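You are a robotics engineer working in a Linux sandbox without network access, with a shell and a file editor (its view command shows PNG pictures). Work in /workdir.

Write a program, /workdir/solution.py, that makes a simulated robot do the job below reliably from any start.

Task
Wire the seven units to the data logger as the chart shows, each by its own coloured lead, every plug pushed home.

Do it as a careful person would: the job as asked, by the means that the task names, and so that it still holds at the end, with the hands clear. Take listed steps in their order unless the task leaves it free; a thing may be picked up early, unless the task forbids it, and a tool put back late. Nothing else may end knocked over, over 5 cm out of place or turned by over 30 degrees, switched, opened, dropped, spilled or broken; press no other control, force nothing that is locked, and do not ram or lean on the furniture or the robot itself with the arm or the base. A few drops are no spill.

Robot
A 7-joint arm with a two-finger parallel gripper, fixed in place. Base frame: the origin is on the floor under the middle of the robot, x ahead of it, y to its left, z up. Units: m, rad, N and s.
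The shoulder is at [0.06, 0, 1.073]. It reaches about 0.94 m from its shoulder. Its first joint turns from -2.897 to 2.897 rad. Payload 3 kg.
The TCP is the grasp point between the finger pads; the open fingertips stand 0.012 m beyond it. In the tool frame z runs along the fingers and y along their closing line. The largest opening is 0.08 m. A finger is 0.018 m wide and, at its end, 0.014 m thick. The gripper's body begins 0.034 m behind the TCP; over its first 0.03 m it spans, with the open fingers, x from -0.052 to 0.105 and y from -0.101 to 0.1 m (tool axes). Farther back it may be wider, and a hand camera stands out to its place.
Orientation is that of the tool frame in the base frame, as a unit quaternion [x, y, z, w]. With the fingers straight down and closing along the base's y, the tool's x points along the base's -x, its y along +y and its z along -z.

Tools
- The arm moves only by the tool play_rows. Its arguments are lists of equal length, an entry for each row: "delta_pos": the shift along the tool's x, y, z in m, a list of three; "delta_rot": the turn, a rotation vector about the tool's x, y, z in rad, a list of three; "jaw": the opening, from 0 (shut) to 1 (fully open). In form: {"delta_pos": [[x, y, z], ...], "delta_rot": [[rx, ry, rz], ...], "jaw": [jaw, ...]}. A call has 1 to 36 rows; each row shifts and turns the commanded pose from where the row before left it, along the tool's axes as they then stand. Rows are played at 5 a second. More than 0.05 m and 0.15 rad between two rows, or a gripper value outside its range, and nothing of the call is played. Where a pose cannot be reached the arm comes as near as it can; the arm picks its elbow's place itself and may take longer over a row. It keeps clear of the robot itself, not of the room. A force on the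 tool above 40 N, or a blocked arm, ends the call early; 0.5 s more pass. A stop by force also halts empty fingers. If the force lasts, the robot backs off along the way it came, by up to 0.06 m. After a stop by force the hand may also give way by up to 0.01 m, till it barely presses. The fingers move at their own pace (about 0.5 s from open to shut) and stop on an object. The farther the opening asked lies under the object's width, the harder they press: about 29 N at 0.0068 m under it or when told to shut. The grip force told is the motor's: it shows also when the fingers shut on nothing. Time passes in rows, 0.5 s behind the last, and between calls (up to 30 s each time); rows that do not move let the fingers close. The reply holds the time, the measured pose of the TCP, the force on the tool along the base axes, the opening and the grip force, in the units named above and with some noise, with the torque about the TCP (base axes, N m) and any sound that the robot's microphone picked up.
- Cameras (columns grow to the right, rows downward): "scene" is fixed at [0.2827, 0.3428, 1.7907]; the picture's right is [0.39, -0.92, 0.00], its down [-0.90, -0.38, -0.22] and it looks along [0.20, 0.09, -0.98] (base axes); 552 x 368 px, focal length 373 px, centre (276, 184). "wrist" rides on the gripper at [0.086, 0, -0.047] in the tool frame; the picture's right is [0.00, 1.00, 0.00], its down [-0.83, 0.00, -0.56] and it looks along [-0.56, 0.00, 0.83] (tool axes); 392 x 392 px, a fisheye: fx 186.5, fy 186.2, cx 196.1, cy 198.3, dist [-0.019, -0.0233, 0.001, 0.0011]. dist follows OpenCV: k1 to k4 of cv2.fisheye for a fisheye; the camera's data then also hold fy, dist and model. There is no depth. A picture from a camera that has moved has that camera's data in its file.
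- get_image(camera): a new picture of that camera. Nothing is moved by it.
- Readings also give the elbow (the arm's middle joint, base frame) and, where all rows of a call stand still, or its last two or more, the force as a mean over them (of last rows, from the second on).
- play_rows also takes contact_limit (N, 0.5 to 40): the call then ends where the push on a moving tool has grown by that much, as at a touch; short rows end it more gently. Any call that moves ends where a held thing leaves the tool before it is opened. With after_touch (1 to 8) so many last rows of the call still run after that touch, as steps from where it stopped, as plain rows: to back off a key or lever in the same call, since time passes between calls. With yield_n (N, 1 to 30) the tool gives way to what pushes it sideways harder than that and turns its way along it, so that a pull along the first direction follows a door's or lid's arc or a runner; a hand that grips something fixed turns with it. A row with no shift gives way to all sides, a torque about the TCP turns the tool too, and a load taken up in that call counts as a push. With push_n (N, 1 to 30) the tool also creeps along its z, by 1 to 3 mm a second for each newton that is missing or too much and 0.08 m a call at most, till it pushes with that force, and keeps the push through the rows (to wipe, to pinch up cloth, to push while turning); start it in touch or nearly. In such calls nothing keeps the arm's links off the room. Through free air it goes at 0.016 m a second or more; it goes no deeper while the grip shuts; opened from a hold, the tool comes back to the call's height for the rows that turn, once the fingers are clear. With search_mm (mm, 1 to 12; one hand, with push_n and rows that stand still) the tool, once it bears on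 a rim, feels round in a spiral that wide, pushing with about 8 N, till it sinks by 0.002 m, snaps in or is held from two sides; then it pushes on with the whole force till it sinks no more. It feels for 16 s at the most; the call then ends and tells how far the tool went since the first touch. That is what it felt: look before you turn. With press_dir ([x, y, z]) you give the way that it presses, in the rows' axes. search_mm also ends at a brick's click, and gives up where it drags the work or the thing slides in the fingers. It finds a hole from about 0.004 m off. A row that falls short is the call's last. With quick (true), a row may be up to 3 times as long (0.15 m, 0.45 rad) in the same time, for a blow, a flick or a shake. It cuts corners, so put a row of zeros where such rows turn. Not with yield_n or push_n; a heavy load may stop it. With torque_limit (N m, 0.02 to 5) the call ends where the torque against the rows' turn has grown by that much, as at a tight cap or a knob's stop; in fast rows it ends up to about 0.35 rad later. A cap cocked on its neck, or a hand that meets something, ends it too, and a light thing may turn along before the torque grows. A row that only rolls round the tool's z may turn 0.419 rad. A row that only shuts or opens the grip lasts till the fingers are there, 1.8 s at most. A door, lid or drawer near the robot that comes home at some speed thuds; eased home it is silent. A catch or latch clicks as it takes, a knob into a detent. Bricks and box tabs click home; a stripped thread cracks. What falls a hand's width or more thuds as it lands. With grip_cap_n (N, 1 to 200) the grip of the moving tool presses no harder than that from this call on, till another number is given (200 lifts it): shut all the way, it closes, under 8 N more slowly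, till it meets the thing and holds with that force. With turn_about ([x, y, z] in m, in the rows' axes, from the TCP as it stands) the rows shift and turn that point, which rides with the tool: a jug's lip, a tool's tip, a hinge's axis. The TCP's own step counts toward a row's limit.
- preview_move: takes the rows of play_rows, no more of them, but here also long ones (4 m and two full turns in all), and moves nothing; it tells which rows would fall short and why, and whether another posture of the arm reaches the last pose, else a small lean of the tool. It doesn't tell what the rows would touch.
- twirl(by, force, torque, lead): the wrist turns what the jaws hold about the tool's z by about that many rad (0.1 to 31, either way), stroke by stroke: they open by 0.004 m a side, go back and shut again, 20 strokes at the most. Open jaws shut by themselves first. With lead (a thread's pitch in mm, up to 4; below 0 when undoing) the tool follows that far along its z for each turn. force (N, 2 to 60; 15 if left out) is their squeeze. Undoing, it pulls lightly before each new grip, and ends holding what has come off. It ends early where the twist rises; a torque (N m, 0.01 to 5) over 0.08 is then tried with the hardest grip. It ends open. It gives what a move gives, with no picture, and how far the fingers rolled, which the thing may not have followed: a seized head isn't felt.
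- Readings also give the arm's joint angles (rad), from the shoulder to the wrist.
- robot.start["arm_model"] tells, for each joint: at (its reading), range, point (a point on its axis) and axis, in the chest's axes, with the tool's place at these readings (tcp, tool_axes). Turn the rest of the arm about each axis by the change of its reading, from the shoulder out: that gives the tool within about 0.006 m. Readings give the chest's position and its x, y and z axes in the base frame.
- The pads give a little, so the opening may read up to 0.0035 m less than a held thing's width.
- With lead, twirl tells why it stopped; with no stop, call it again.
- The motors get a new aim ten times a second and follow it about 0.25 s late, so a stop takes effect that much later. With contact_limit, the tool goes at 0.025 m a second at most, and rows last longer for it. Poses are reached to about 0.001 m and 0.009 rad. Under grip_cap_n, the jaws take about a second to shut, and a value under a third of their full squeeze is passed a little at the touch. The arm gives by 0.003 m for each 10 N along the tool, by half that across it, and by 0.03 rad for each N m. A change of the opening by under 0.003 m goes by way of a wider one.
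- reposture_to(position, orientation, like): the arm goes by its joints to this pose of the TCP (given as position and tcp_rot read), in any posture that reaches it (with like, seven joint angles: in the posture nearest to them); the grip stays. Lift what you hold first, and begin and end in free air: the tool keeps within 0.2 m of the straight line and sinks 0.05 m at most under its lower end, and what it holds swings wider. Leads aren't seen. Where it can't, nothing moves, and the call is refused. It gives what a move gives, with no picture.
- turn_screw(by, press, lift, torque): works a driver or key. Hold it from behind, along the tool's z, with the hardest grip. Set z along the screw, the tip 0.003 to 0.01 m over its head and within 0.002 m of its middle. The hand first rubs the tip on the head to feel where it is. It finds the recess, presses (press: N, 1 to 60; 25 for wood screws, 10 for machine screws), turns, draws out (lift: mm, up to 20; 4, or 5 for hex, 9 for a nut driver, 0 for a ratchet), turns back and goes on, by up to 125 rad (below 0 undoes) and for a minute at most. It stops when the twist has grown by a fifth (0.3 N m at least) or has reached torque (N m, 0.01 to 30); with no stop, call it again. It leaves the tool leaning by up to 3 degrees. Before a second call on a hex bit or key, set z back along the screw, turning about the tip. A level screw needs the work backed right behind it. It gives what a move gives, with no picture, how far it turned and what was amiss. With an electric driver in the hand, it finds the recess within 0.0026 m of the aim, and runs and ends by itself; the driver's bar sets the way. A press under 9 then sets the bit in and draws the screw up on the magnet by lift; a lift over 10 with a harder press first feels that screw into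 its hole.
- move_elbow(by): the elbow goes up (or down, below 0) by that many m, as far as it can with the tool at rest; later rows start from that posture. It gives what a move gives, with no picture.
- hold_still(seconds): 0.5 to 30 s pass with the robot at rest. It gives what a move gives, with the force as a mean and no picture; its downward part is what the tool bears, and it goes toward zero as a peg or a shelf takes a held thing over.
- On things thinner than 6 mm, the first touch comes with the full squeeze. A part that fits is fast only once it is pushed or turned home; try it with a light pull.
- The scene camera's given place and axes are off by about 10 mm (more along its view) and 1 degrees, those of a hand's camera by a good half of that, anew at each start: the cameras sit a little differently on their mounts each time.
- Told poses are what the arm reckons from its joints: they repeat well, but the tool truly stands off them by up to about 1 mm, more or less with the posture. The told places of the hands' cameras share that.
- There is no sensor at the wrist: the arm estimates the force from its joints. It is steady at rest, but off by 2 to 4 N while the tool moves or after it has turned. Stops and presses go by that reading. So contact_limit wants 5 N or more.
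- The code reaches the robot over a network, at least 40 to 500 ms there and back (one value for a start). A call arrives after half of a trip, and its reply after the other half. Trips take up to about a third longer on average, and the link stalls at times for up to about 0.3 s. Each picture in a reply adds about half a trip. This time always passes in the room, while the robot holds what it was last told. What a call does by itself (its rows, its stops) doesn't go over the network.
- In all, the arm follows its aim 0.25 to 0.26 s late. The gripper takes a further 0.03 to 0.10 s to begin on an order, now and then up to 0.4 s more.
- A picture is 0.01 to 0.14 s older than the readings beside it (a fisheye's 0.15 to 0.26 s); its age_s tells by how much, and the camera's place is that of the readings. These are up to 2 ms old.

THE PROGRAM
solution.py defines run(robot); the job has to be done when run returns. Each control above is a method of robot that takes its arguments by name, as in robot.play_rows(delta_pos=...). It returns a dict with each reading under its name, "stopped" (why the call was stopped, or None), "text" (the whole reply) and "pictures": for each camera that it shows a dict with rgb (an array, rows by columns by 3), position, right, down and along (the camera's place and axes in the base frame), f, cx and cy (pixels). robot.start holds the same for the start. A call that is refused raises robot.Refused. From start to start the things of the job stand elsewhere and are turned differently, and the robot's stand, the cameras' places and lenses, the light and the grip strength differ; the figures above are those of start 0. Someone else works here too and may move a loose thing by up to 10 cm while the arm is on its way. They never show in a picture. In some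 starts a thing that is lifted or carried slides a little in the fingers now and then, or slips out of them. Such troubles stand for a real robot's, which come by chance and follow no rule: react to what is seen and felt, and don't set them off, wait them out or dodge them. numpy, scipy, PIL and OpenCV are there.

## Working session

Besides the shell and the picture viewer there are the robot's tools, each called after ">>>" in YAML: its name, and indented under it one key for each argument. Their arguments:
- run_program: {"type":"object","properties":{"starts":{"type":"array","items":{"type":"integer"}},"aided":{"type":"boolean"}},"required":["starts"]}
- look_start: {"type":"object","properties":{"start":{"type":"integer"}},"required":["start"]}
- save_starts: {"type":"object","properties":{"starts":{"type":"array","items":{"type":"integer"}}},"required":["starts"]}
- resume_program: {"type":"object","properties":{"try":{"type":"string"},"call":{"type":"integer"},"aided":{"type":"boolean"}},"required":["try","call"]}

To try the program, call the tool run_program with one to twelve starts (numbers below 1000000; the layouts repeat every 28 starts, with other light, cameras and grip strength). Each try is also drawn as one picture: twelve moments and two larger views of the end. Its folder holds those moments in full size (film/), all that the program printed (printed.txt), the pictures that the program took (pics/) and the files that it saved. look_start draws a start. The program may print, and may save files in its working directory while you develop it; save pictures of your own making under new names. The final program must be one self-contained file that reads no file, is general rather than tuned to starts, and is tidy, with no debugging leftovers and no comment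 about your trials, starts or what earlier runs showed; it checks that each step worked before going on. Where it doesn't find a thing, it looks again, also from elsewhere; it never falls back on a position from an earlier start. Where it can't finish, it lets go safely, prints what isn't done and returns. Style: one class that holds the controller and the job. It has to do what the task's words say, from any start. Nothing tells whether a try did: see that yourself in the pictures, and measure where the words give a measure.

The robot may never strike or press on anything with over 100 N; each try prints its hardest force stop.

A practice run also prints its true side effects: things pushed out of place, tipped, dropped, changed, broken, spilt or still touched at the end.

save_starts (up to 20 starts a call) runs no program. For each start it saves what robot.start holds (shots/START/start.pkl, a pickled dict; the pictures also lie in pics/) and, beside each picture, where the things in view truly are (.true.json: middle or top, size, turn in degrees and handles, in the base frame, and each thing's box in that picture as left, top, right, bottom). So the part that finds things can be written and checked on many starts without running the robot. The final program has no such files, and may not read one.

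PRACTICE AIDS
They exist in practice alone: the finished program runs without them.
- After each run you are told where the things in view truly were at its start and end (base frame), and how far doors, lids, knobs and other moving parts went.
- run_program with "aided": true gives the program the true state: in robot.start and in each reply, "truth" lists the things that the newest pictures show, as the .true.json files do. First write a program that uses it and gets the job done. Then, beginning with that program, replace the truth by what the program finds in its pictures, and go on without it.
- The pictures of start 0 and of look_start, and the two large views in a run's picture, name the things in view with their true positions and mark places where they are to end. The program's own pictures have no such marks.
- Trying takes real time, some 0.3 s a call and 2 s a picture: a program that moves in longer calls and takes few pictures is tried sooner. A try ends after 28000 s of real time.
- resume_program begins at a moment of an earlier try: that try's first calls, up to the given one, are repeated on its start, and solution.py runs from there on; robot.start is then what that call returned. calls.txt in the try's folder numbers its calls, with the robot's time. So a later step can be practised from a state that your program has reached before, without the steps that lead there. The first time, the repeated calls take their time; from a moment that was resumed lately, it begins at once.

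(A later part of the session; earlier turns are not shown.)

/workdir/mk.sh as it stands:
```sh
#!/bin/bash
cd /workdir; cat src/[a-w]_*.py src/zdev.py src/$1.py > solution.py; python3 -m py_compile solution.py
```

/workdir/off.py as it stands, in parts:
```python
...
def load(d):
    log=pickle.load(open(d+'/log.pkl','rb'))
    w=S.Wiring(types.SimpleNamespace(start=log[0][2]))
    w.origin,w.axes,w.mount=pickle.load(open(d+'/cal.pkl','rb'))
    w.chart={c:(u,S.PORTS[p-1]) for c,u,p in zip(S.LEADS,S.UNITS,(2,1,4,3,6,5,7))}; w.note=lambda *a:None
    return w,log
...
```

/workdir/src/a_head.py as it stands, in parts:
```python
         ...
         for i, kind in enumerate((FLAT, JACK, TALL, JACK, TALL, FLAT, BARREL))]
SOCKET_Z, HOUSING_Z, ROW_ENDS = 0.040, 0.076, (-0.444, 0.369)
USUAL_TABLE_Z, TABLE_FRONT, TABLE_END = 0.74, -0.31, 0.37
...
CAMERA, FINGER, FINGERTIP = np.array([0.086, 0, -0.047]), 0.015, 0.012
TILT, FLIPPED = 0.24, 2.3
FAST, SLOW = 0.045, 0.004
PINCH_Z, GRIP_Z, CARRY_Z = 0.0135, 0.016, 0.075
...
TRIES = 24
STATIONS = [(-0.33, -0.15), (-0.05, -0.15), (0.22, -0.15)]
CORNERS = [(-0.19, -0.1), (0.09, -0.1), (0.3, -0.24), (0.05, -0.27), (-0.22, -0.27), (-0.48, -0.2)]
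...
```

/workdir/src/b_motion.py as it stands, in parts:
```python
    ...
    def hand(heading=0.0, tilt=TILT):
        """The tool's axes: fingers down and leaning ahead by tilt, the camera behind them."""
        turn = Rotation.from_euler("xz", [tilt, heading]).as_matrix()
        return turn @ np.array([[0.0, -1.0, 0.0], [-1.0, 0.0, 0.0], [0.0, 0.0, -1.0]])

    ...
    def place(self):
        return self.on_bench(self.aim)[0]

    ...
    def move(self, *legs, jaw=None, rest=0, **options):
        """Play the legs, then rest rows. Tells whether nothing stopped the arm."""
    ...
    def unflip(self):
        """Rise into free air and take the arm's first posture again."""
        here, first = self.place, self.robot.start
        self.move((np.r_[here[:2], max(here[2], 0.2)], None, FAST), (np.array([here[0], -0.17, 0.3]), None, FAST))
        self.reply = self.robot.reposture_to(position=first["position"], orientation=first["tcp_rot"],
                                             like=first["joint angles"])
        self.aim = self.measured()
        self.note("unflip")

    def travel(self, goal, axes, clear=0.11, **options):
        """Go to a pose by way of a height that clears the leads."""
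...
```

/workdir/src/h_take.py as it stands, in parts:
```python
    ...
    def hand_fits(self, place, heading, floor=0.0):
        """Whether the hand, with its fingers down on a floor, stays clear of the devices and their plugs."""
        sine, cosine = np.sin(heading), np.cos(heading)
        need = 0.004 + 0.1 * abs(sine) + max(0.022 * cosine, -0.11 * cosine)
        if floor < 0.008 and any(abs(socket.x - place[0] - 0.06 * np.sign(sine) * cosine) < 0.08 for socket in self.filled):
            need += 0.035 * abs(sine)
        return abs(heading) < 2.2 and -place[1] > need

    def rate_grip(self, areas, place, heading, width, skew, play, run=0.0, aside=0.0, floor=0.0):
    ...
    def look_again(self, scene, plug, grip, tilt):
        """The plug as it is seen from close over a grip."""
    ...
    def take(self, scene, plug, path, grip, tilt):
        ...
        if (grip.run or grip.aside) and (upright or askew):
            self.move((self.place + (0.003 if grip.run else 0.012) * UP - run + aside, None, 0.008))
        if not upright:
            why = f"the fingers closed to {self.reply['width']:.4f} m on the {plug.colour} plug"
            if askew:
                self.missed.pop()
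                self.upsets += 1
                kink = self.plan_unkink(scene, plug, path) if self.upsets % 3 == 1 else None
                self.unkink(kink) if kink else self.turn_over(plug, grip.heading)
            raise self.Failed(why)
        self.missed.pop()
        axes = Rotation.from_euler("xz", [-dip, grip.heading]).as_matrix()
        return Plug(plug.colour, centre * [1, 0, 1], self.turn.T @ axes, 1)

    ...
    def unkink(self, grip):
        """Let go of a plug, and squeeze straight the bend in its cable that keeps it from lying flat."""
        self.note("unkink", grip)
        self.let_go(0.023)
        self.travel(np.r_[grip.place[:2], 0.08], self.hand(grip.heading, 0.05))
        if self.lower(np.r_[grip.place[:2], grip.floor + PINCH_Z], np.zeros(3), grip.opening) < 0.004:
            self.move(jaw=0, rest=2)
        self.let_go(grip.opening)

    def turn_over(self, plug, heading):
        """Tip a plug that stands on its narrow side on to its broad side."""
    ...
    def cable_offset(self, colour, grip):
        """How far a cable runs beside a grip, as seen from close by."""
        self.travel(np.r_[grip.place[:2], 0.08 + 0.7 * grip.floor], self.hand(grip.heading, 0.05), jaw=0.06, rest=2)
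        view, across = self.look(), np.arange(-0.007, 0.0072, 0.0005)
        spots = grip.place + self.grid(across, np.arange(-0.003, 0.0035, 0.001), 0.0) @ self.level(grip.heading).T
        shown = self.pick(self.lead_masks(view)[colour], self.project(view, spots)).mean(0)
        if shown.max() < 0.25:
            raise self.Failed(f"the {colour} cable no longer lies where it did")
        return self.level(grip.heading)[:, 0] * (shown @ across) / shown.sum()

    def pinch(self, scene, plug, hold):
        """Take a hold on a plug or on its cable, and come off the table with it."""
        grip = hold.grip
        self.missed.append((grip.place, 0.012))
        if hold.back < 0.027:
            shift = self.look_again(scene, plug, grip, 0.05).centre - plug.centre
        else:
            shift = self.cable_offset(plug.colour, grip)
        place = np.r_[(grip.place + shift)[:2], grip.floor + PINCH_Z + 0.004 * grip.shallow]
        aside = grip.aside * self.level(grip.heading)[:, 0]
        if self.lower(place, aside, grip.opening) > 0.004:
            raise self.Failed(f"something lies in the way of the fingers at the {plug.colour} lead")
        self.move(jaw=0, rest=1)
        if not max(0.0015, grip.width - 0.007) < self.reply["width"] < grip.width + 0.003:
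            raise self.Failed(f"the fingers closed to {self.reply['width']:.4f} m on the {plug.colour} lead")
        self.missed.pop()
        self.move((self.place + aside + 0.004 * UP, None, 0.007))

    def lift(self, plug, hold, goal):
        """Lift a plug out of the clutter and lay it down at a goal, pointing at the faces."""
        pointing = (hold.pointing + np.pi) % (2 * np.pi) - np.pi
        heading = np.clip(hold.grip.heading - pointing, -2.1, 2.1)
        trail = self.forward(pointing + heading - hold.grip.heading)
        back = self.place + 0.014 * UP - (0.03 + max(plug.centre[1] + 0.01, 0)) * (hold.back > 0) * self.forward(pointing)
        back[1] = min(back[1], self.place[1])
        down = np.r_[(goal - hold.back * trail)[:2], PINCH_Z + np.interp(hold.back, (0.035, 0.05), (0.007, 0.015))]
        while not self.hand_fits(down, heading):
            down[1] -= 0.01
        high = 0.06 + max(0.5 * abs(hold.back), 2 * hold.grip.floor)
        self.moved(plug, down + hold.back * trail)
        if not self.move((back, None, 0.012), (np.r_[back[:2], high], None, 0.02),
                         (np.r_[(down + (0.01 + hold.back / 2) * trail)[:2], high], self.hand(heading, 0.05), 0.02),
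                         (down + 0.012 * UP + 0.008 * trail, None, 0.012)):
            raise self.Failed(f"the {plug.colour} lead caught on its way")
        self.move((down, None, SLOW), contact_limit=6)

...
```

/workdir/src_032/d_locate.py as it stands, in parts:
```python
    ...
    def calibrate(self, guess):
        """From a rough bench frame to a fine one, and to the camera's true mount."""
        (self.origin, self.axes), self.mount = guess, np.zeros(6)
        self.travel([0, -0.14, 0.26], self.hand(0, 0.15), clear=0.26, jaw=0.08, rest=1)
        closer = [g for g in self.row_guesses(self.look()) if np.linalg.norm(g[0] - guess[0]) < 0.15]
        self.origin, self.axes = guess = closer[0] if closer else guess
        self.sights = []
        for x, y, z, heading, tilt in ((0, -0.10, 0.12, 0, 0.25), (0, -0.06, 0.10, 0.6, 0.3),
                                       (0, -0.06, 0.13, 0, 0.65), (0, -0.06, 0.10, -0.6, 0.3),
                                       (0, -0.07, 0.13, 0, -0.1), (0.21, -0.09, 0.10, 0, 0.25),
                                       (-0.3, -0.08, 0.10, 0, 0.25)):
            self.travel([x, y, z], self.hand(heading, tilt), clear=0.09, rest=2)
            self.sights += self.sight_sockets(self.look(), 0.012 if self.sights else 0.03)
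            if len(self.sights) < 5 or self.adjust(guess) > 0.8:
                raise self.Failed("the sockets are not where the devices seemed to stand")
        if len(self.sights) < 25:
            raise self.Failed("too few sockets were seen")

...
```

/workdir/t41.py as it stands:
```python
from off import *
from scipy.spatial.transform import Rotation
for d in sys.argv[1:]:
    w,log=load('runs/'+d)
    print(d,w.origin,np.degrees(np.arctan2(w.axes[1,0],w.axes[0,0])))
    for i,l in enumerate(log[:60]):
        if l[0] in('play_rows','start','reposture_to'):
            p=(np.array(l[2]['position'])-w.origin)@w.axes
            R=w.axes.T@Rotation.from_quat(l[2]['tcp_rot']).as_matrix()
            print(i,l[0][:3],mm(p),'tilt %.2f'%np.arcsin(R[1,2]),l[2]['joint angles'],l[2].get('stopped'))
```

```bash
cd /workdir && python3 t41.py 033_start66 033_start38; python3 - <<'E'
import pickle
log=pickle.load(open('/workdir/runs/033_start66/log.pkl','rb'))
for i in (9,10,11): print(i,log[i][0],len(log[i][1].get('jaw',[])),log[i][2]['text'])
log=pickle.load(open('/workdir/runs/032_start66/log.pkl','rb'))
for i in (13,35): print(i,log[i][0],len(log[i][1].get('jaw',[])),log[i][2]['text'])
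E
```

```text
033_start66 [ 0.6797008  -0.14747034  0.73930719] -90.010865481144
0 sta [-231.1, -156.5, 288.6] tilt 0.00 [0.178, -0.178, 0.0, 2.391, 0.0, 0.925, 0.176] None
1 pla [23.3, -114.9, 260.6] tilt 0.15 [-0.044, -0.017, -0.291, 2.328, 0.075, 0.689, -0.391] None
3 pla [17.7, -95.2, 120.1] tilt 0.25 [-0.12, 0.314, -0.148, 2.363, 0.45, 0.253, -0.681] None
5 pla [5.9, -67.0, 103.4] tilt 0.24 [-0.4, 0.405, 0.124, 2.231, 0.538, 0.372, -1.382] None
7 pla [-0.3, -60.5, 133.6] tilt 0.65 [-0.515, 0.414, 0.368, 2.114, 2.128, -0.01, -2.36] None
9 pla [-0.6, -61.1, 97.5] tilt 0.25 [-0.297, 0.71, 0.173, 1.637, 2.697, -0.569, -2.372] None
10 pla [-1.2, -62.5, 118.0] tilt 0.25 [-0.218, 0.663, 0.051, 1.641, 2.857, -0.574, -2.503] None
11 rep [-230.9, -156.2, 288.6] tilt 0.01 [0.126, -0.178, 0.052, 2.391, 0.009, 0.923, 0.169] None
12 pla [-1.7, -61.6, 96.9] tilt 0.24 [-0.023, 0.429, -0.227, 2.3, -0.126, 0.148, 0.51] None
14 pla [0.4, -69.4, 128.6] tilt -0.10 [-0.316, 0.401, 0.059, 2.072, -0.066, 0.768, -0.211] None
16 pla [210.3, -90.5, 100.3] tilt 0.25 [-0.752, 0.546, 0.152, 2.023, 0.187, 0.382, -0.798] None
18 pla [-300.4, -80.9, 101.5] tilt 0.25 [0.447, 0.379, -0.162, 2.344, -0.054, 0.183, 0.354] None
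21 pla [0.1, 63.5, 300.3] tilt 0.80 [-0.757, 0.344, 0.606, 2.093, 0.321, -0.021, -0.588] None
24 pla [29.8, 80.5, 299.3] tilt 0.90 [-0.922, 0.478, 0.768, 2.033, 0.309, -0.133, -0.693] None
27 pla [-39.7, 80.3, 299.1] tilt 0.90 [-0.696, 0.403, 0.639, 2.091, 0.372, -0.194, -0.613] None
30 pla [-329.7, -78.2, 133.1] tilt -0.25 [0.346, 0.457, -0.042, 1.939, 0.105, 0.986, 0.236] None
33 pla [-49.0, -78.4, 133.6] tilt -0.25 [0.028, 0.414, -0.204, 2.021, 0.044, 0.958, -0.199] None
033_start38 [ 0.67898916 -0.14768909  0.74083726] -89.9968015611387
0 sta [71.3, -267.6, 333.7] tilt 0.00 [-0.168, -0.436, -0.363, 2.482, -0.171, 1.077, -0.417] None
1 pla [-63.2, -153.6, 258.7] tilt 0.15 [0.009, -0.192, -0.195, 2.529, -0.019, 0.653, -0.168] None
3 pla [-2.1, -99.3, 118.8] tilt 0.25 [-0.098, 0.291, -0.136, 2.4, 0.429, 0.23, -0.632] None
5 pla [-4.8, -63.6, 96.8] tilt 0.25 [-0.405, 0.417, 0.155, 2.239, 0.525, 0.33, -1.354] None
7 pla [-1.0, -59.8, 126.4] tilt 0.65 [-1.211, 0.803, 1.152, 2.293, 1.063, -0.51, -1.621] None
9 pla [-0.6, -59.7, 100.6] tilt 0.25 [-0.281, 0.7, 0.148, 1.635, 2.737, -0.567, -2.41] None
10 pla [-0.6, -61.5, 120.6] tilt 0.26 [-0.222, 0.653, 0.058, 1.648, 2.847, -0.572, -2.501] None
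11 rep [71.7, -267.8, 333.6] tilt -0.00 [-0.175, -0.433, -0.356, 2.48, -0.166, 1.082, -0.424] None
12 pla [-0.4, -58.9, 100.6] tilt 0.25 [0.045, 0.426, -0.281, 2.302, -0.019, 0.145, 0.421] None
14 pla [0.5, -68.5, 130.1] tilt -0.09 [-0.216, 0.393, -0.042, 2.075, -0.014, 0.764, -0.246] None
16 pla [210.2, -89.3, 99.8] tilt 0.25 [-0.667, 0.539, 0.07, 2.021, 0.269, 0.389, -0.852] None
18 pla [-300.1, -80.2, 99.4] tilt 0.25 [0.513, 0.384, -0.218, 2.344, 0.023, 0.185, 0.3] None
21 pla [0.2, 63.3, 298.2] tilt 0.80 [-0.679, 0.33, 0.539, 2.084, 0.454, -0.012, -0.686] None
24 pla [30.4, 80.3, 297.7] tilt 0.90 [-0.894, 0.468, 0.759, 2.019, 0.476, -0.12, -0.834] None
27 pla [-40.3, 80.3, 298.0] tilt 0.90 [-0.679, 0.4, 0.646, 2.075, 0.527, -0.185, -0.747] None
30 pla [-330.4, -79.0, 132.5] tilt -0.25 [0.386, 0.456, -0.084, 1.941, 0.134, 0.993, 0.22] None
33 pla [-49.5, -79.0, 133.0] tilt -0.25 [0.065, 0.415, -0.244, 2.021, 0.068, 0.967, -0.215] None
9 play_rows 8 time_s: 18.7
position: [0.6186, -0.1469, 0.8368]
tcp_rot: [0.292, 0.945, -0.044, 0.142]
wrist_force: [0.1, -0.6, -0.9]
mean force: [0.5, 0.16, -1.41]
moment: [0.18, 0.16, 0.13]
width: 0.08
finger_force: 0.1
joint angles: [-0.297, 0.71, 0.173, 1.637, 2.697, -0.569, -2.372]
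elbow: [0.3201, -0.0647, 1.26]
joints allow a turn about the tool's z of: [4.538, -1.222]
chest position: [0.0002, -0.0, 1.0731]
chest axes: [[1.0, 0.0, 0.0], [0.0, 1.0, 0.0], [0.0, 0.0, 1.0]]
10 play_rows 7 time_s: 19.7
position: [0.6172, -0.1463, 0.8573]
tcp_rot: [0.292, 0.944, -0.045, 0.146]
wrist_force: [-0.1, -0.5, -0.8]
moment: [0.02, 0.07, 0.12]
width: 0.08
finger_force: 0.1
joint angles: [-0.218, 0.663, 0.051, 1.641, 2.857, -0.574, -2.503]
elbow: [0.314, -0.0518, 1.2709]
out of reach, approached as far as the arm can: row 1 (row 1: joint 5, 6 at its end (1 is at the shoulder); short by 0.012 m and 0.017 rad)
joints allow a turn about the tool's z of: [4.538, -1.222]
chest position: [0.0001, -0.0, 1.0731]
chest axes: [[1.0, 0.0, 0.0001], [0.0, 1.0, 0.0], [-0.0001, 0.0, 1.0]]
11 reposture_to 0 time_s: 24.7
position: [0.5235, 0.0835, 1.0279]
tcp_rot: [-0.002, 1.0, -0.001, 0.003]
wrist_force: [1.4, -0.2, -0.2]
moment: [0.06, 0.17, 0.05]
width: 0.08
finger_force: 0.0
joint angles: [0.126, -0.178, 0.052, 2.391, 0.009, 0.923, 0.169]
elbow: [0.0837, 0.0069, 1.3991]
chest position: [0.0002, -0.0, 1.0731]
chest axes: [[1.0, 0.0, 0.0], [0.0, 1.0, 0.0], [0.0, 0.0, 1.0]]
13 play_rows 7 time_s: 23.4
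position: [0.606, -0.2199, 0.8376]
tcp_rot: [0.181, 0.973, -0.027, 0.138]
wrist_force: [0.1, -0.2, -0.9]
moment: [0.05, 0.1, 0.06]
width: 0.08
finger_force: 0.1
joint angles: [-0.517, 0.742, 0.22, 1.567, 2.866, -0.578, -2.937]
elbow: [0.306, -0.1191, 1.2521]
out of reach, approached as far as the arm can: row 2 (row 2: joint 5, 6 at its end (1 is at the shoulder); short by 0.011 m and 0.035 rad)
joints allow a turn about the tool's z of: [4.887, -0.698]
chest position: [0.0002, -0.0, 1.0731]
chest axes: [[1.0, -0.0001, 0.0], [0.0001, 1.0, 0.0], [0.0, 0.0, 1.0]]
35 play_rows 11 time_s: 44.7
position: [0.5938, -0.0262, 0.9564]
tcp_rot: [0.0, 0.982, 0.002, 0.188]
wrist_force: [1.6, -0.9, -0.6]
moment: [0.07, 0.1, 0.13]
width: 0.08
finger_force: 0.0
joint angles: [-0.414, 0.363, 0.45, 1.883, 2.868, -0.564, -2.957]
elbow: [0.2411, -0.04, 1.342]
out of reach, approached as far as the arm can: row 4 (row 4: joint 5, 6 at its end (1 is at the shoulder); short by 0.01 m and 0.035 rad)
joints allow a turn about the tool's z of: [4.887, -0.698]
chest position: [0.0002, -0.0, 1.0731]
chest axes: [[1.0, 0.0001, 0.0], [-0.0001, 1.0, 0.0], [0.0, 0.0, 1.0]]
```

```bash
cd /workdir && python3 - <<'E'
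p='src/b_motion.py'; s=open(p).read()
old=s[s.index('        """Rise into free air'):s.index('        self.reply = self.robot.reposture_to')]
new='''        """Rise into free air, leaning ahead as the flipped wrist can, and take the arm's first posture again."""
        here, first = self.place, self.robot.start
        self.move((np.r_[here[:2], max(here[2], 0.2)], self.hand(0, 0.75), FAST), ([here[0], -0.12, 0.28], None, FAST))
'''
s=s.replace(old,new)
open(p,'w').write(s)
p='src/a_head.py'; s=open(p).read()
s=s.replace("SOCKET_Z, HOUSING_Z, ROW_ENDS = 0.040, 0.076, (-0.444, 0.369)","SOCKET_Z, HOUSING_Z = 0.040, 0.076")
open(p,'w').write(s)
E
grep -n "ROW_ENDS" src/*.py t*.py | head; ./mk.sh x5
```

```text
(no output)
```

>>> run_program:
  starts: [66,38,11]
  aided: true

```text
start 66: the program ran to its end; ended at 56 s after 34 calls; force stops 0; side effects: none; picture: runs/034_start66/film.png
truly, at the start (base frame, m): red lead middle [0.457, 0.132, 0.743]; red plug middle [0.595, 0.134, 0.746], turned -99.0 degrees; red plug middle [0.587, 0.087, 0.746], turned -99.0 degrees; green lead middle [0.478, 0.286, 0.743]; green plug middle [0.603, 0.233, 0.746], turned -123.0 degrees; green plug middle [0.577, 0.193, 0.746], turned -123.0 degrees; yellow lead middle [0.513, -0.169, 0.743]; yellow plug middle [0.614, -0.076, 0.746], turned -57.0 degrees; yellow plug middle [0.64, -0.116, 0.746], turned -57.0 degrees; blue lead middle [0.439, -0.021, 0.743]; blue plug middle [0.562, 0.04, 0.747], turned -74.0 degrees; blue plug middle [0.575, -0.006, 0.747], turned -74.0 degrees; white lead middle [0.442, -0.36, 0.745]; white plug middle [0.57, -0.32, 0.746], turned -63.0 degrees; white plug middle [0.549, -0.276, 0.746], turned -65.0 degrees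; purple lead middle [0.488, -0.303, 0.744]
truly, at the end (base frame, m): red lead middle [0.457, 0.132, 0.743]; red plug middle [0.595, 0.134, 0.746], turned -99.0 degrees; red plug middle [0.587, 0.087, 0.746], turned -99.0 degrees; green lead middle [0.478, 0.286, 0.743]; green plug middle [0.603, 0.233, 0.746], turned -123.0 degrees; green plug middle [0.577, 0.193, 0.746], turned -123.0 degrees; yellow lead middle [0.513, -0.169, 0.743]; yellow plug middle [0.614, -0.076, 0.746], turned -57.0 degrees; yellow plug middle [0.64, -0.116, 0.746], turned -57.0 degrees; blue lead middle [0.439, -0.021, 0.743]; blue plug middle [0.562, 0.04, 0.747], turned -74.0 degrees; blue plug middle [0.575, -0.006, 0.747], turned -74.0 degrees; white lead middle [0.442, -0.36, 0.745]; white plug middle [0.57, -0.32, 0.746], turned -63.0 degrees; white plug middle [0.549, -0.276, 0.746], turned -65.0 degrees; purple lead middle [0.488, -0.303, 0.744]
   UNFLIP [11] t=25 [0.173, -0.178, 0.005, 2.393, 0.003, 0.923, 0.168] None
frame [ 0.6797 -0.1475  0.7393] mount [5.6, 0.5, 8.7, -4.5, -2.6, 10.6]

start 38: the program ran to its end; ended at 64 s after 34 calls; force stops 0; side effects: none; picture: runs/034_start38/film.png
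truly, at the start (base frame, m): red lead middle [0.457, 0.132, 0.743]; red plug middle [0.595, 0.134, 0.746], turned -99.0 degrees; red plug middle [0.587, 0.087, 0.746], turned -99.0 degrees; green lead middle [0.478, 0.286, 0.743]; green plug middle [0.603, 0.233, 0.746], turned -123.0 degrees; green plug middle [0.577, 0.193, 0.746], turned -123.0 degrees; yellow lead middle [0.512, -0.169, 0.743]; yellow plug middle [0.614, -0.076, 0.746], turned -57.0 degrees; yellow plug middle [0.64, -0.116, 0.746], turned -57.0 degrees; blue lead middle [0.439, -0.021, 0.743]; blue plug middle [0.562, 0.04, 0.747], turned -74.0 degrees; blue plug middle [0.575, -0.006, 0.747], turned -74.0 degrees; white lead middle [0.442, -0.361, 0.745]; white plug middle [0.57, -0.321, 0.746], turned -63.0 degrees; white plug middle [0.549, -0.277, 0.746], turned -66.0 degrees; purple lead middle [0.488, -0.303, 0.744]
truly, at the end (base frame, m): red lead middle [0.457, 0.132, 0.743]; red plug middle [0.595, 0.134, 0.746], turned -99.0 degrees; red plug middle [0.587, 0.087, 0.746], turned -99.0 degrees; green lead middle [0.478, 0.286, 0.743]; green plug middle [0.603, 0.233, 0.746], turned -123.0 degrees; green plug middle [0.577, 0.193, 0.746], turned -123.0 degrees; yellow lead middle [0.512, -0.169, 0.743]; yellow plug middle [0.614, -0.076, 0.746], turned -57.0 degrees; yellow plug middle [0.64, -0.116, 0.746], turned -57.0 degrees; blue lead middle [0.439, -0.021, 0.743]; blue plug middle [0.562, 0.04, 0.747], turned -74.0 degrees; blue plug middle [0.575, -0.006, 0.747], turned -74.0 degrees; white lead middle [0.442, -0.361, 0.745]; white plug middle [0.57, -0.321, 0.746], turned -63.0 degrees; white plug middle [0.549, -0.277, 0.746], turned -66.0 degrees; purple lead middle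 [0.488, -0.303, 0.744]
   UNFLIP [11] t=27 [-0.176, -0.436, -0.356, 2.484, -0.166, 1.075, -0.424] None
frame [ 0.679  -0.1473  0.7409] mount [-4.7, 5.3, 0.4, -3.2, -1.5, -0.3]

start 11: the program ran to its end; ended at 56 s after 34 calls; force stops 0; side effects: none; picture: runs/034_start11/film.png
truly, at the start (base frame, m): red lead middle [0.171, 0.388, 0.743]; red plug middle [0.284, 0.466, 0.746], turned -59.0 degrees; red plug middle [0.303, 0.428, 0.746], turned -64.0 degrees; green lead middle [0.101, 0.397, 0.744]; green plug middle [0.186, 0.512, 0.746], turned -43.0 degrees; green plug middle [0.192, 0.479, 0.746], turned -34.0 degrees; yellow lead middle [0.387, 0.181, 0.744]; yellow plug middle [0.443, 0.305, 0.746], turned -37.0 degrees; yellow plug middle [0.483, 0.28, 0.746], turned -38.0 degrees; blue lead middle [0.311, 0.248, 0.743]; blue plug middle [0.368, 0.373, 0.747], turned -34.0 degrees; blue plug middle [0.407, 0.346, 0.747], turned -34.0 degrees; white lead middle [0.588, 0.014, 0.743]; white plug middle [0.676, 0.116, 0.746], turned -31.0 degrees; white plug middle [0.635, 0.141, 0.746], turned -31.0 degrees; purple lead middle [0.43, 0.193, 0.744]
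truly, at the end (base frame, m): red lead middle [0.171, 0.388, 0.743]; red plug middle [0.284, 0.466, 0.746], turned -59.0 degrees; red plug middle [0.303, 0.428, 0.746], turned -64.0 degrees; green lead middle [0.101, 0.397, 0.744]; green plug middle [0.186, 0.512, 0.746], turned -43.0 degrees; green plug middle [0.192, 0.479, 0.746], turned -34.0 degrees; yellow lead middle [0.387, 0.181, 0.744]; yellow plug middle [0.443, 0.305, 0.746], turned -37.0 degrees; yellow plug middle [0.483, 0.28, 0.746], turned -38.0 degrees; blue lead middle [0.311, 0.248, 0.743]; blue plug middle [0.368, 0.373, 0.747], turned -34.0 degrees; blue plug middle [0.407, 0.346, 0.747], turned -34.0 degrees; white lead middle [0.588, 0.014, 0.743]; white plug middle [0.676, 0.116, 0.746], turned -31.0 degrees; white plug middle [0.635, 0.141, 0.746], turned -31.0 degrees; purple lead middle [0.43, 0.193, 0.744]
   UNFLIP [11] t=25 [1.157, -0.269, 0.084, 2.264, 0.023, 1.141, 1.229] None
frame [0.5483 0.3411 0.7421] mount [3.5, 3.2, 5.7, -7.7, -0.2, 2.4]
```

```bash
cd /workdir && python3 t41.py 034_start66 034_start38 034_start11
```

```text
034_start66 [ 0.67970023 -0.1474766   0.73925587] -89.99910568713635
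0 sta [-231.2, -156.5, 288.6] tilt 0.00 [0.178, -0.178, 0.0, 2.391, 0.0, 0.925, 0.176] None
1 pla [23.2, -115.2, 260.4] tilt 0.15 [-0.044, -0.017, -0.291, 2.327, 0.068, 0.691, -0.38] None
3 pla [17.5, -95.9, 120.4] tilt 0.25 [-0.122, 0.311, -0.145, 2.367, 0.452, 0.248, -0.677] None
5 pla [6.1, -66.8, 103.3] tilt 0.25 [-0.401, 0.405, 0.129, 2.232, 0.539, 0.363, -1.386] None
7 pla [-0.1, -60.2, 133.9] tilt 0.65 [-0.524, 0.414, 0.375, 2.108, 2.15, -0.01, -2.388] None
9 pla [-0.4, -60.4, 98.7] tilt 0.24 [-0.291, 0.71, 0.168, 1.634, 2.705, -0.571, -2.375] None
10 pla [-0.2, -121.0, 276.6] tilt 0.75 [-1.424, -0.349, 1.192, 2.513, 1.658, 0.408, -1.62] None
11 rep [-230.7, -156.3, 287.9] tilt 0.00 [0.173, -0.178, 0.005, 2.393, 0.003, 0.923, 0.168] None
12 pla [-0.7, -61.5, 98.8] tilt 0.25 [-0.031, 0.424, -0.222, 2.3, -0.141, 0.15, 0.517] None
14 pla [-0.2, -70.7, 129.1] tilt -0.10 [-0.316, 0.396, 0.059, 2.075, -0.07, 0.77, -0.204] None
16 pla [209.6, -92.1, 101.5] tilt 0.25 [-0.75, 0.539, 0.15, 2.032, 0.182, 0.379, -0.785] None
18 pla [-300.9, -79.9, 98.1] tilt 0.25 [0.459, 0.391, -0.171, 2.339, -0.054, 0.178, 0.36] None
21 pla [-0.5, 63.9, 301.3] tilt 0.80 [-0.737, 0.337, 0.583, 2.091, 0.318, -0.014, -0.581] None
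24 pla [29.6, 80.7, 297.5] tilt 0.90 [-0.915, 0.48, 0.763, 2.033, 0.318, -0.134, -0.695] None
27 pla [-40.5, 80.7, 298.1] tilt 0.90 [-0.688, 0.405, 0.632, 2.089, 0.382, -0.195, -0.616] None
30 pla [-331.0, -77.0, 133.2] tilt -0.25 [0.332, 0.461, -0.026, 1.934, 0.105, 0.988, 0.244] None
33 pla [-50.0, -77.5, 131.7] tilt -0.25 [0.009, 0.419, -0.185, 2.016, 0.051, 0.958, -0.206] None
034_start38 [ 0.67897726 -0.14727845  0.7409495 ] -89.98285024662259
0 sta [71.6, -267.6, 333.6] tilt 0.00 [-0.168, -0.436, -0.363, 2.482, -0.171, 1.077, -0.417] None
1 pla [-62.7, -153.8, 259.0] tilt 0.14 [0.009, -0.19, -0.195, 2.524, -0.021, 0.661, -0.166] None
3 pla [-2.2, -99.5, 119.2] tilt 0.25 [-0.098, 0.29, -0.134, 2.403, 0.424, 0.225, -0.627] None
5 pla [-4.9, -63.9, 96.7] tilt 0.24 [-0.408, 0.417, 0.157, 2.238, 0.52, 0.339, -1.344] None
7 pla [-0.4, -60.3, 126.1] tilt 0.65 [-1.203, 0.792, 1.145, 2.29, 1.079, -0.504, -1.623] None
9 pla [-1.0, -59.5, 100.7] tilt 0.25 [-0.281, 0.702, 0.147, 1.63, 2.742, -0.572, -2.417] None
10 pla [-0.1, -120.0, 280.1] tilt 0.75 [-1.84, 0.398, 1.731, 2.26, 2.244, -0.284, -2.608] None
11 rep [71.8, -267.7, 333.2] tilt 0.00 [-0.176, -0.436, -0.356, 2.484, -0.166, 1.075, -0.424] None
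12 pla [-0.9, -60.4, 100.5] tilt 0.24 [0.033, 0.421, -0.271, 2.302, -0.026, 0.161, 0.424] None
14 pla [0.8, -70.6, 129.0] tilt -0.10 [-0.223, 0.391, -0.037, 2.079, -0.012, 0.77, -0.251] None
16 pla [209.4, -89.4, 100.3] tilt 0.25 [-0.67, 0.538, 0.075, 2.021, 0.269, 0.394, -0.852] None
18 pla [-299.5, -79.6, 100.2] tilt 0.25 [0.508, 0.382, -0.215, 2.342, 0.01, 0.19, 0.309] None
21 pla [0.6, 63.5, 298.9] tilt 0.80 [-0.691, 0.33, 0.552, 2.082, 0.45, -0.009, -0.684] None
24 pla [30.9, 80.0, 297.8] tilt 0.90 [-0.897, 0.468, 0.763, 2.021, 0.466, -0.117, -0.824] None
27 pla [-39.3, 79.9, 298.7] tilt 0.90 [-0.688, 0.398, 0.649, 2.077, 0.515, -0.18, -0.737] None
30 pla [-329.3, -78.4, 133.3] tilt -0.25 [0.377, 0.454, -0.077, 1.939, 0.131, 0.997, 0.223] None
33 pla [-49.4, -78.9, 133.2] tilt -0.25 [0.058, 0.414, -0.236, 2.019, 0.065, 0.969, -0.211] None
034_start11 [0.54828718 0.34108295 0.74210135] -45.03148359425066
0 sta [-312.0, -167.3, 366.9] tilt 0.00 [1.237, -0.267, 0.007, 2.264, 0.002, 1.145, 1.244] None
1 pla [-25.1, -126.8, 257.9] tilt 0.15 [1.112, -0.237, -0.51, 2.543, -0.136, 0.665, -0.094] None
3 pla [14.3, -95.6, 117.9] tilt 0.25 [1.012, 0.243, -0.384, 2.498, 0.648, 0.211, -0.777] None
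5 pla [3.7, -66.4, 99.2] tilt 0.25 [0.773, 0.33, -0.159, 2.356, 0.841, 0.344, -1.541] None
7 pla [-1.1, -60.2, 130.4] tilt 0.65 [0.731, 0.302, -0.038, 2.255, 2.295, 0.091, -2.365] None
9 pla [-0.5, -60.3, 100.2] tilt 0.24 [0.428, 0.611, 0.368, 1.868, 2.407, -0.55, -2.011] None
10 pla [-1.0, -120.7, 280.1] tilt 0.75 [0.813, -0.243, -0.072, 2.635, 1.538, 0.016, -1.578] None
11 rep [-312.3, -166.9, 367.3] tilt 0.01 [1.157, -0.269, 0.084, 2.264, 0.023, 1.141, 1.229] None
12 pla [-0.0, -61.4, 99.8] tilt 0.24 [0.815, 0.333, -0.241, 2.433, -0.319, 0.12, 0.719] None
14 pla [0.4, -71.0, 129.3] tilt -0.10 [0.459, 0.295, 0.127, 2.232, -0.08, 0.721, -0.134] None
16 pla [209.9, -90.1, 100.7] tilt 0.25 [0.003, 0.433, 0.209, 2.224, 0.171, 0.291, -0.764] None
18 pla [-300.6, -81.5, 98.3] tilt 0.25 [1.351, 0.347, -0.192, 2.395, -0.169, 0.182, 0.55] None
21 pla [0.7, 63.6, 300.5] tilt 0.80 [-0.059, 0.244, 0.728, 2.251, 0.216, -0.086, -0.422] None
24 pla [29.5, 79.4, 297.3] tilt 0.91 [-0.183, 0.375, 0.826, 2.211, 0.169, -0.222, -0.487] None
27 pla [-40.4, 80.0, 298.1] tilt 0.91 [0.141, 0.297, 0.627, 2.241, 0.316, -0.264, -0.464] None
30 pla [-330.3, -77.4, 132.3] tilt -0.25 [1.365, 0.422, -0.194, 2.0, 0.208, 0.969, 0.262] None
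33 pla [-50.3, -78.2, 132.7] tilt -0.25 [1.072, 0.333, -0.389, 2.168, 0.126, 0.915, -0.183] None
```

```bash
cd /workdir && python3 - <<'E'
def sub(p,a,b):
    s=open(p).read(); assert s.count(a)==1,(p,a,s.count(a)); open(p,'w').write(s.replace(a,b))
sub('src/d_locate.py','''        for x, y, z, heading, tilt in ((0, -0.10, 0.12, 0, 0.25), (0, -0.06, 0.10, 0.6, 0.3),
                                       (0, -0.06, 0.13, 0, 0.65), (0, -0.06, 0.10, -0.6, 0.3),
                                       (0, -0.07, 0.13, 0, -0.1), (0.21, -0.09, 0.10, 0, 0.25),
                                       (-0.3, -0.08, 0.10, 0, 0.25)):
            self.travel([x, y, z], self.hand(heading, tilt), clear=0.09, rest=2)
''','''        for place, heading, tilt in SOCKET_VIEWS:
            self.travel(place, self.hand(heading, tilt), clear=0.09, rest=2)
''')
sub('src/a_head.py','''STATIONS = [(-0.33''','''SOCKET_VIEWS = [((0, -0.10, 0.12), 0, 0.25), ((0, -0.06, 0.10), 0.6, 0.3), ((0, -0.07, 0.13), 0, -0.1),
                ((0, -0.06, 0.10), -0.6, 0.3), ((0.21, -0.09, 0.10), 0, 0.25), ((-0.3, -0.08, 0.10), 0, 0.25),
                ((0, -0.06, 0.13), 0, 0.65)]
STATIONS = [(-0.33''')
p='src/h_take.py'
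sub(p,'''        return abs(heading) < 2.2 and -place[1] > need
''','''        before_logger = abs(place[0]) < 0.16
        return abs(heading) < 2.2 and -place[1] > max(need, 0.041 * before_logger)

    @staticmethod
    def lean(grip):
        """The tilt for a pinch: upright, but leaning near the faces so that the hand's body stays off the devices."""
        return np.interp(-grip.place[1] - 0.04 * abs(np.sin(grip.heading)), (0.042, 0.053), (TILT, UPRIGHT))
''')
sub('src/a_head.py',"TILT, FLIPPED = 0.24, 2.3","TILT, UPRIGHT, FLIPPED = 0.24, 0.05, 2.3")
sub(p,"self.hand(grip.heading, 0.05), jaw=0.06, rest=2)","self.hand(grip.heading, self.lean(grip)),\n                    jaw=0.06, rest=2)")
sub(p,"shift = self.look_again(scene, plug, grip, 0.05).centre","shift = self.look_again(scene, plug, grip, self.lean(grip)).centre")
sub(p,"        place = np.r_[(grip.place + shift)[:2], grip.floor + PINCH_Z + 0.004 * grip.shallow]\n",
"        height = grip.floor + PINCH_Z + 0.004 * grip.shallow + 0.006 * (self.lean(grip) - UPRIGHT)\n        place = np.r_[(grip.place + shift)[:2], height]\n")
sub(p,"self.hand(heading, 0.05), 0.02),","self.hand(heading, self.lean(hold.grip)), 0.02),")
sub(p,"self.travel(np.r_[grip.place[:2], 0.08], self.hand(grip.heading, 0.05))","self.travel(np.r_[grip.place[:2], 0.08], self.hand(grip.heading, self.lean(grip)))")
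sub(p,'''                self.unkink(kink) if kink else self.turn_over(plug, grip.heading)
''','''                if kink:
                    self.unkink(kink)
                else:
                    self.turn_over(plug, grip.heading)
''')
E
grep -n "0\.05)" src/h_take.py; cat t39.py; python3 t39.py | tail -30
```

```text
84:        for run, aside in [(run, 0) for run in (0, 0.02, 0.035, 0.05)] + [(0, aside) for aside in ASIDE]:
354:        down = np.r_[(goal - hold.back * trail)[:2], PINCH_Z + np.interp(hold.back, (0.035, 0.05), (0.007, 0.015))]
379:        self.let_go(np.interp(hold.back, (0.035, 0.05), (0.013, 0.05)))
from off import *
import glob,os
for p in sorted(glob.glob('runs/*/notes.pkl')):
    if int(p[5:8]) not in (*range(16,19),30,31): continue
    d=os.path.dirname(p)
    try: w,log=load(d)
    except Exception as e: continue
    N=notes(d)
    for i,(name,kw,r) in enumerate(log):
        if name=='play_rows' and kw.get('contact_limit')==6 and kw['jaw'][0]>0.05:
            pl=(np.array(r['position'])-w.origin)@w.axes; ax=w.axes.T@S.Rotation.from_quat(r['tcp_rot']).as_matrix()
            p0=(np.array(log[i-1][2]['position'])-w.origin)@w.axes
            goal=p0[2]+sum(np.array(kw['delta_pos']))@ax[2]
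            if pl[1]>-0.06:
                fl=[n for n in N if n[1]<=i][-1][4]; by={s.name:s.x for s in S.UNITS+S.PORTS}
                near=sorted((round((by[n]-pl[0])*1000) for n,c in fl),key=abs)[:2]
                h=np.degrees(np.arctan2(ax[0,0],-ax[1,0]))
                print(d[5:],i,'STOP' if r['stopped'] else '    ',np.round(pl*1000).astype(int),'goal %.0f'%(goal*1000),'head %.0f tilt %.0f'%(h,np.degrees(np.arccos(-ax[2,2]))),'open %.0f'%(r['width']*1000),near)
031_start23 199      [-66 -41  15] goal 15 head 5 tilt 14 open 26 [66, 142]
031_start25 343      [-113  -56   14] goal 13 head -10 tilt 3 open 24 [37, -74]
031_start25 465      [342 -48  15] goal 16 head -13 tilt 14 open 30 [-154, -228]
031_start26 93      [ 40 -43  16] goal 16 head 10 tilt 14 open 33 [223]
031_start26 346      [-193  -31   17] goal 16 head -3 tilt 14 open 29 [-70, 117]
031_start27 118 STOP [-106  -30   21] goal 16 head -2 tilt 14 open 29 [106, -156]
031_start27 144 STOP [-150  -25   22] goal 15 head 0 tilt 14 open 26 [-112, 112]
031_start27 161 STOP [-151  -33   28] goal 14 head 0 tilt 2 open 23 [-111, 113]
031_start27 178      [-150  -50   14] goal 13 head 0 tilt 3 open 12 [-112, 112]
031_start27 274      [175 -54  16] goal 16 head 4 tilt 14 open 28 [88, -137]
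031_start27 306      [221 -50  16] goal 16 head -7 tilt 14 open 28 [41, -145]
031_start56 121      [-62 -59  16] goal 16 head -17 tilt 14 open 22 [176, 399]
031_start56 146 STOP [-26 -26  22] goal 16 head -1 tilt 14 open 33 [140, -236]
031_start56 163 STOP [-38 -52  27] goal 14 head -13 tilt 3 open 17 [152, -224]
031_start56 200      [-48 -58  14] goal 13 head -13 tilt 3 open 19 [162, -214]
031_start56 273      [ 42 -58  16] goal 16 head 8 tilt 14 open 37 [-42, 72]
031_start56 297      [160 -57  14] goal 14 head 14 tilt 3 open 24 [-46, 102]
031_start56 344 STOP [185 -47  23] goal 13 head 0 tilt 3 open 32 [-71, 77]
031_start56 361 STOP [175 -37  23] goal 13 head 0 tilt 3 open 32 [-61, 88]
031_start56 400 STOP [163 -44  22] goal 14 head 5 tilt 3 open 32 [-49, -87]
031_start56 417      [175 -57  13] goal 13 head 11 tilt 3 open 24 [-61, 87]
031_start56 814      [190 -56  13] goal 14 head 13 tilt 3 open 17 [72, -76]
031_start58 118      [192 -59  16] goal 16 head 4 tilt 14 open 28 [-306, -530]
031_start58 143      [239 -51  17] goal 16 head 6 tilt 14 open 28 [-163, -353]
031_start58 406 STOP [-215  -27   20] goal 17 head 1 tilt 8 open 29 [-48, 101]
031_start59 143      [199 -59  16] goal 16 head 5 tilt 14 open 28 [64, -123]
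031_start68 68      [-362  -48   15] goal 16 head 8 tilt 14 open 39 []
031_start68 253      [-229  -42   16] goal 16 head 3 tilt 14 open 29 [-109, 115]
031_start68 481 STOP [-187  -39   23] goal 14 head -5 tilt 3 open 23 [73, -75]
031_start68 498      [-189  -52   14] goal 13 head -4 tilt 3 open 15 [-74, 75]
```

```bash
cd /workdir && ./mk.sh x2
```

```text
(no output)
```

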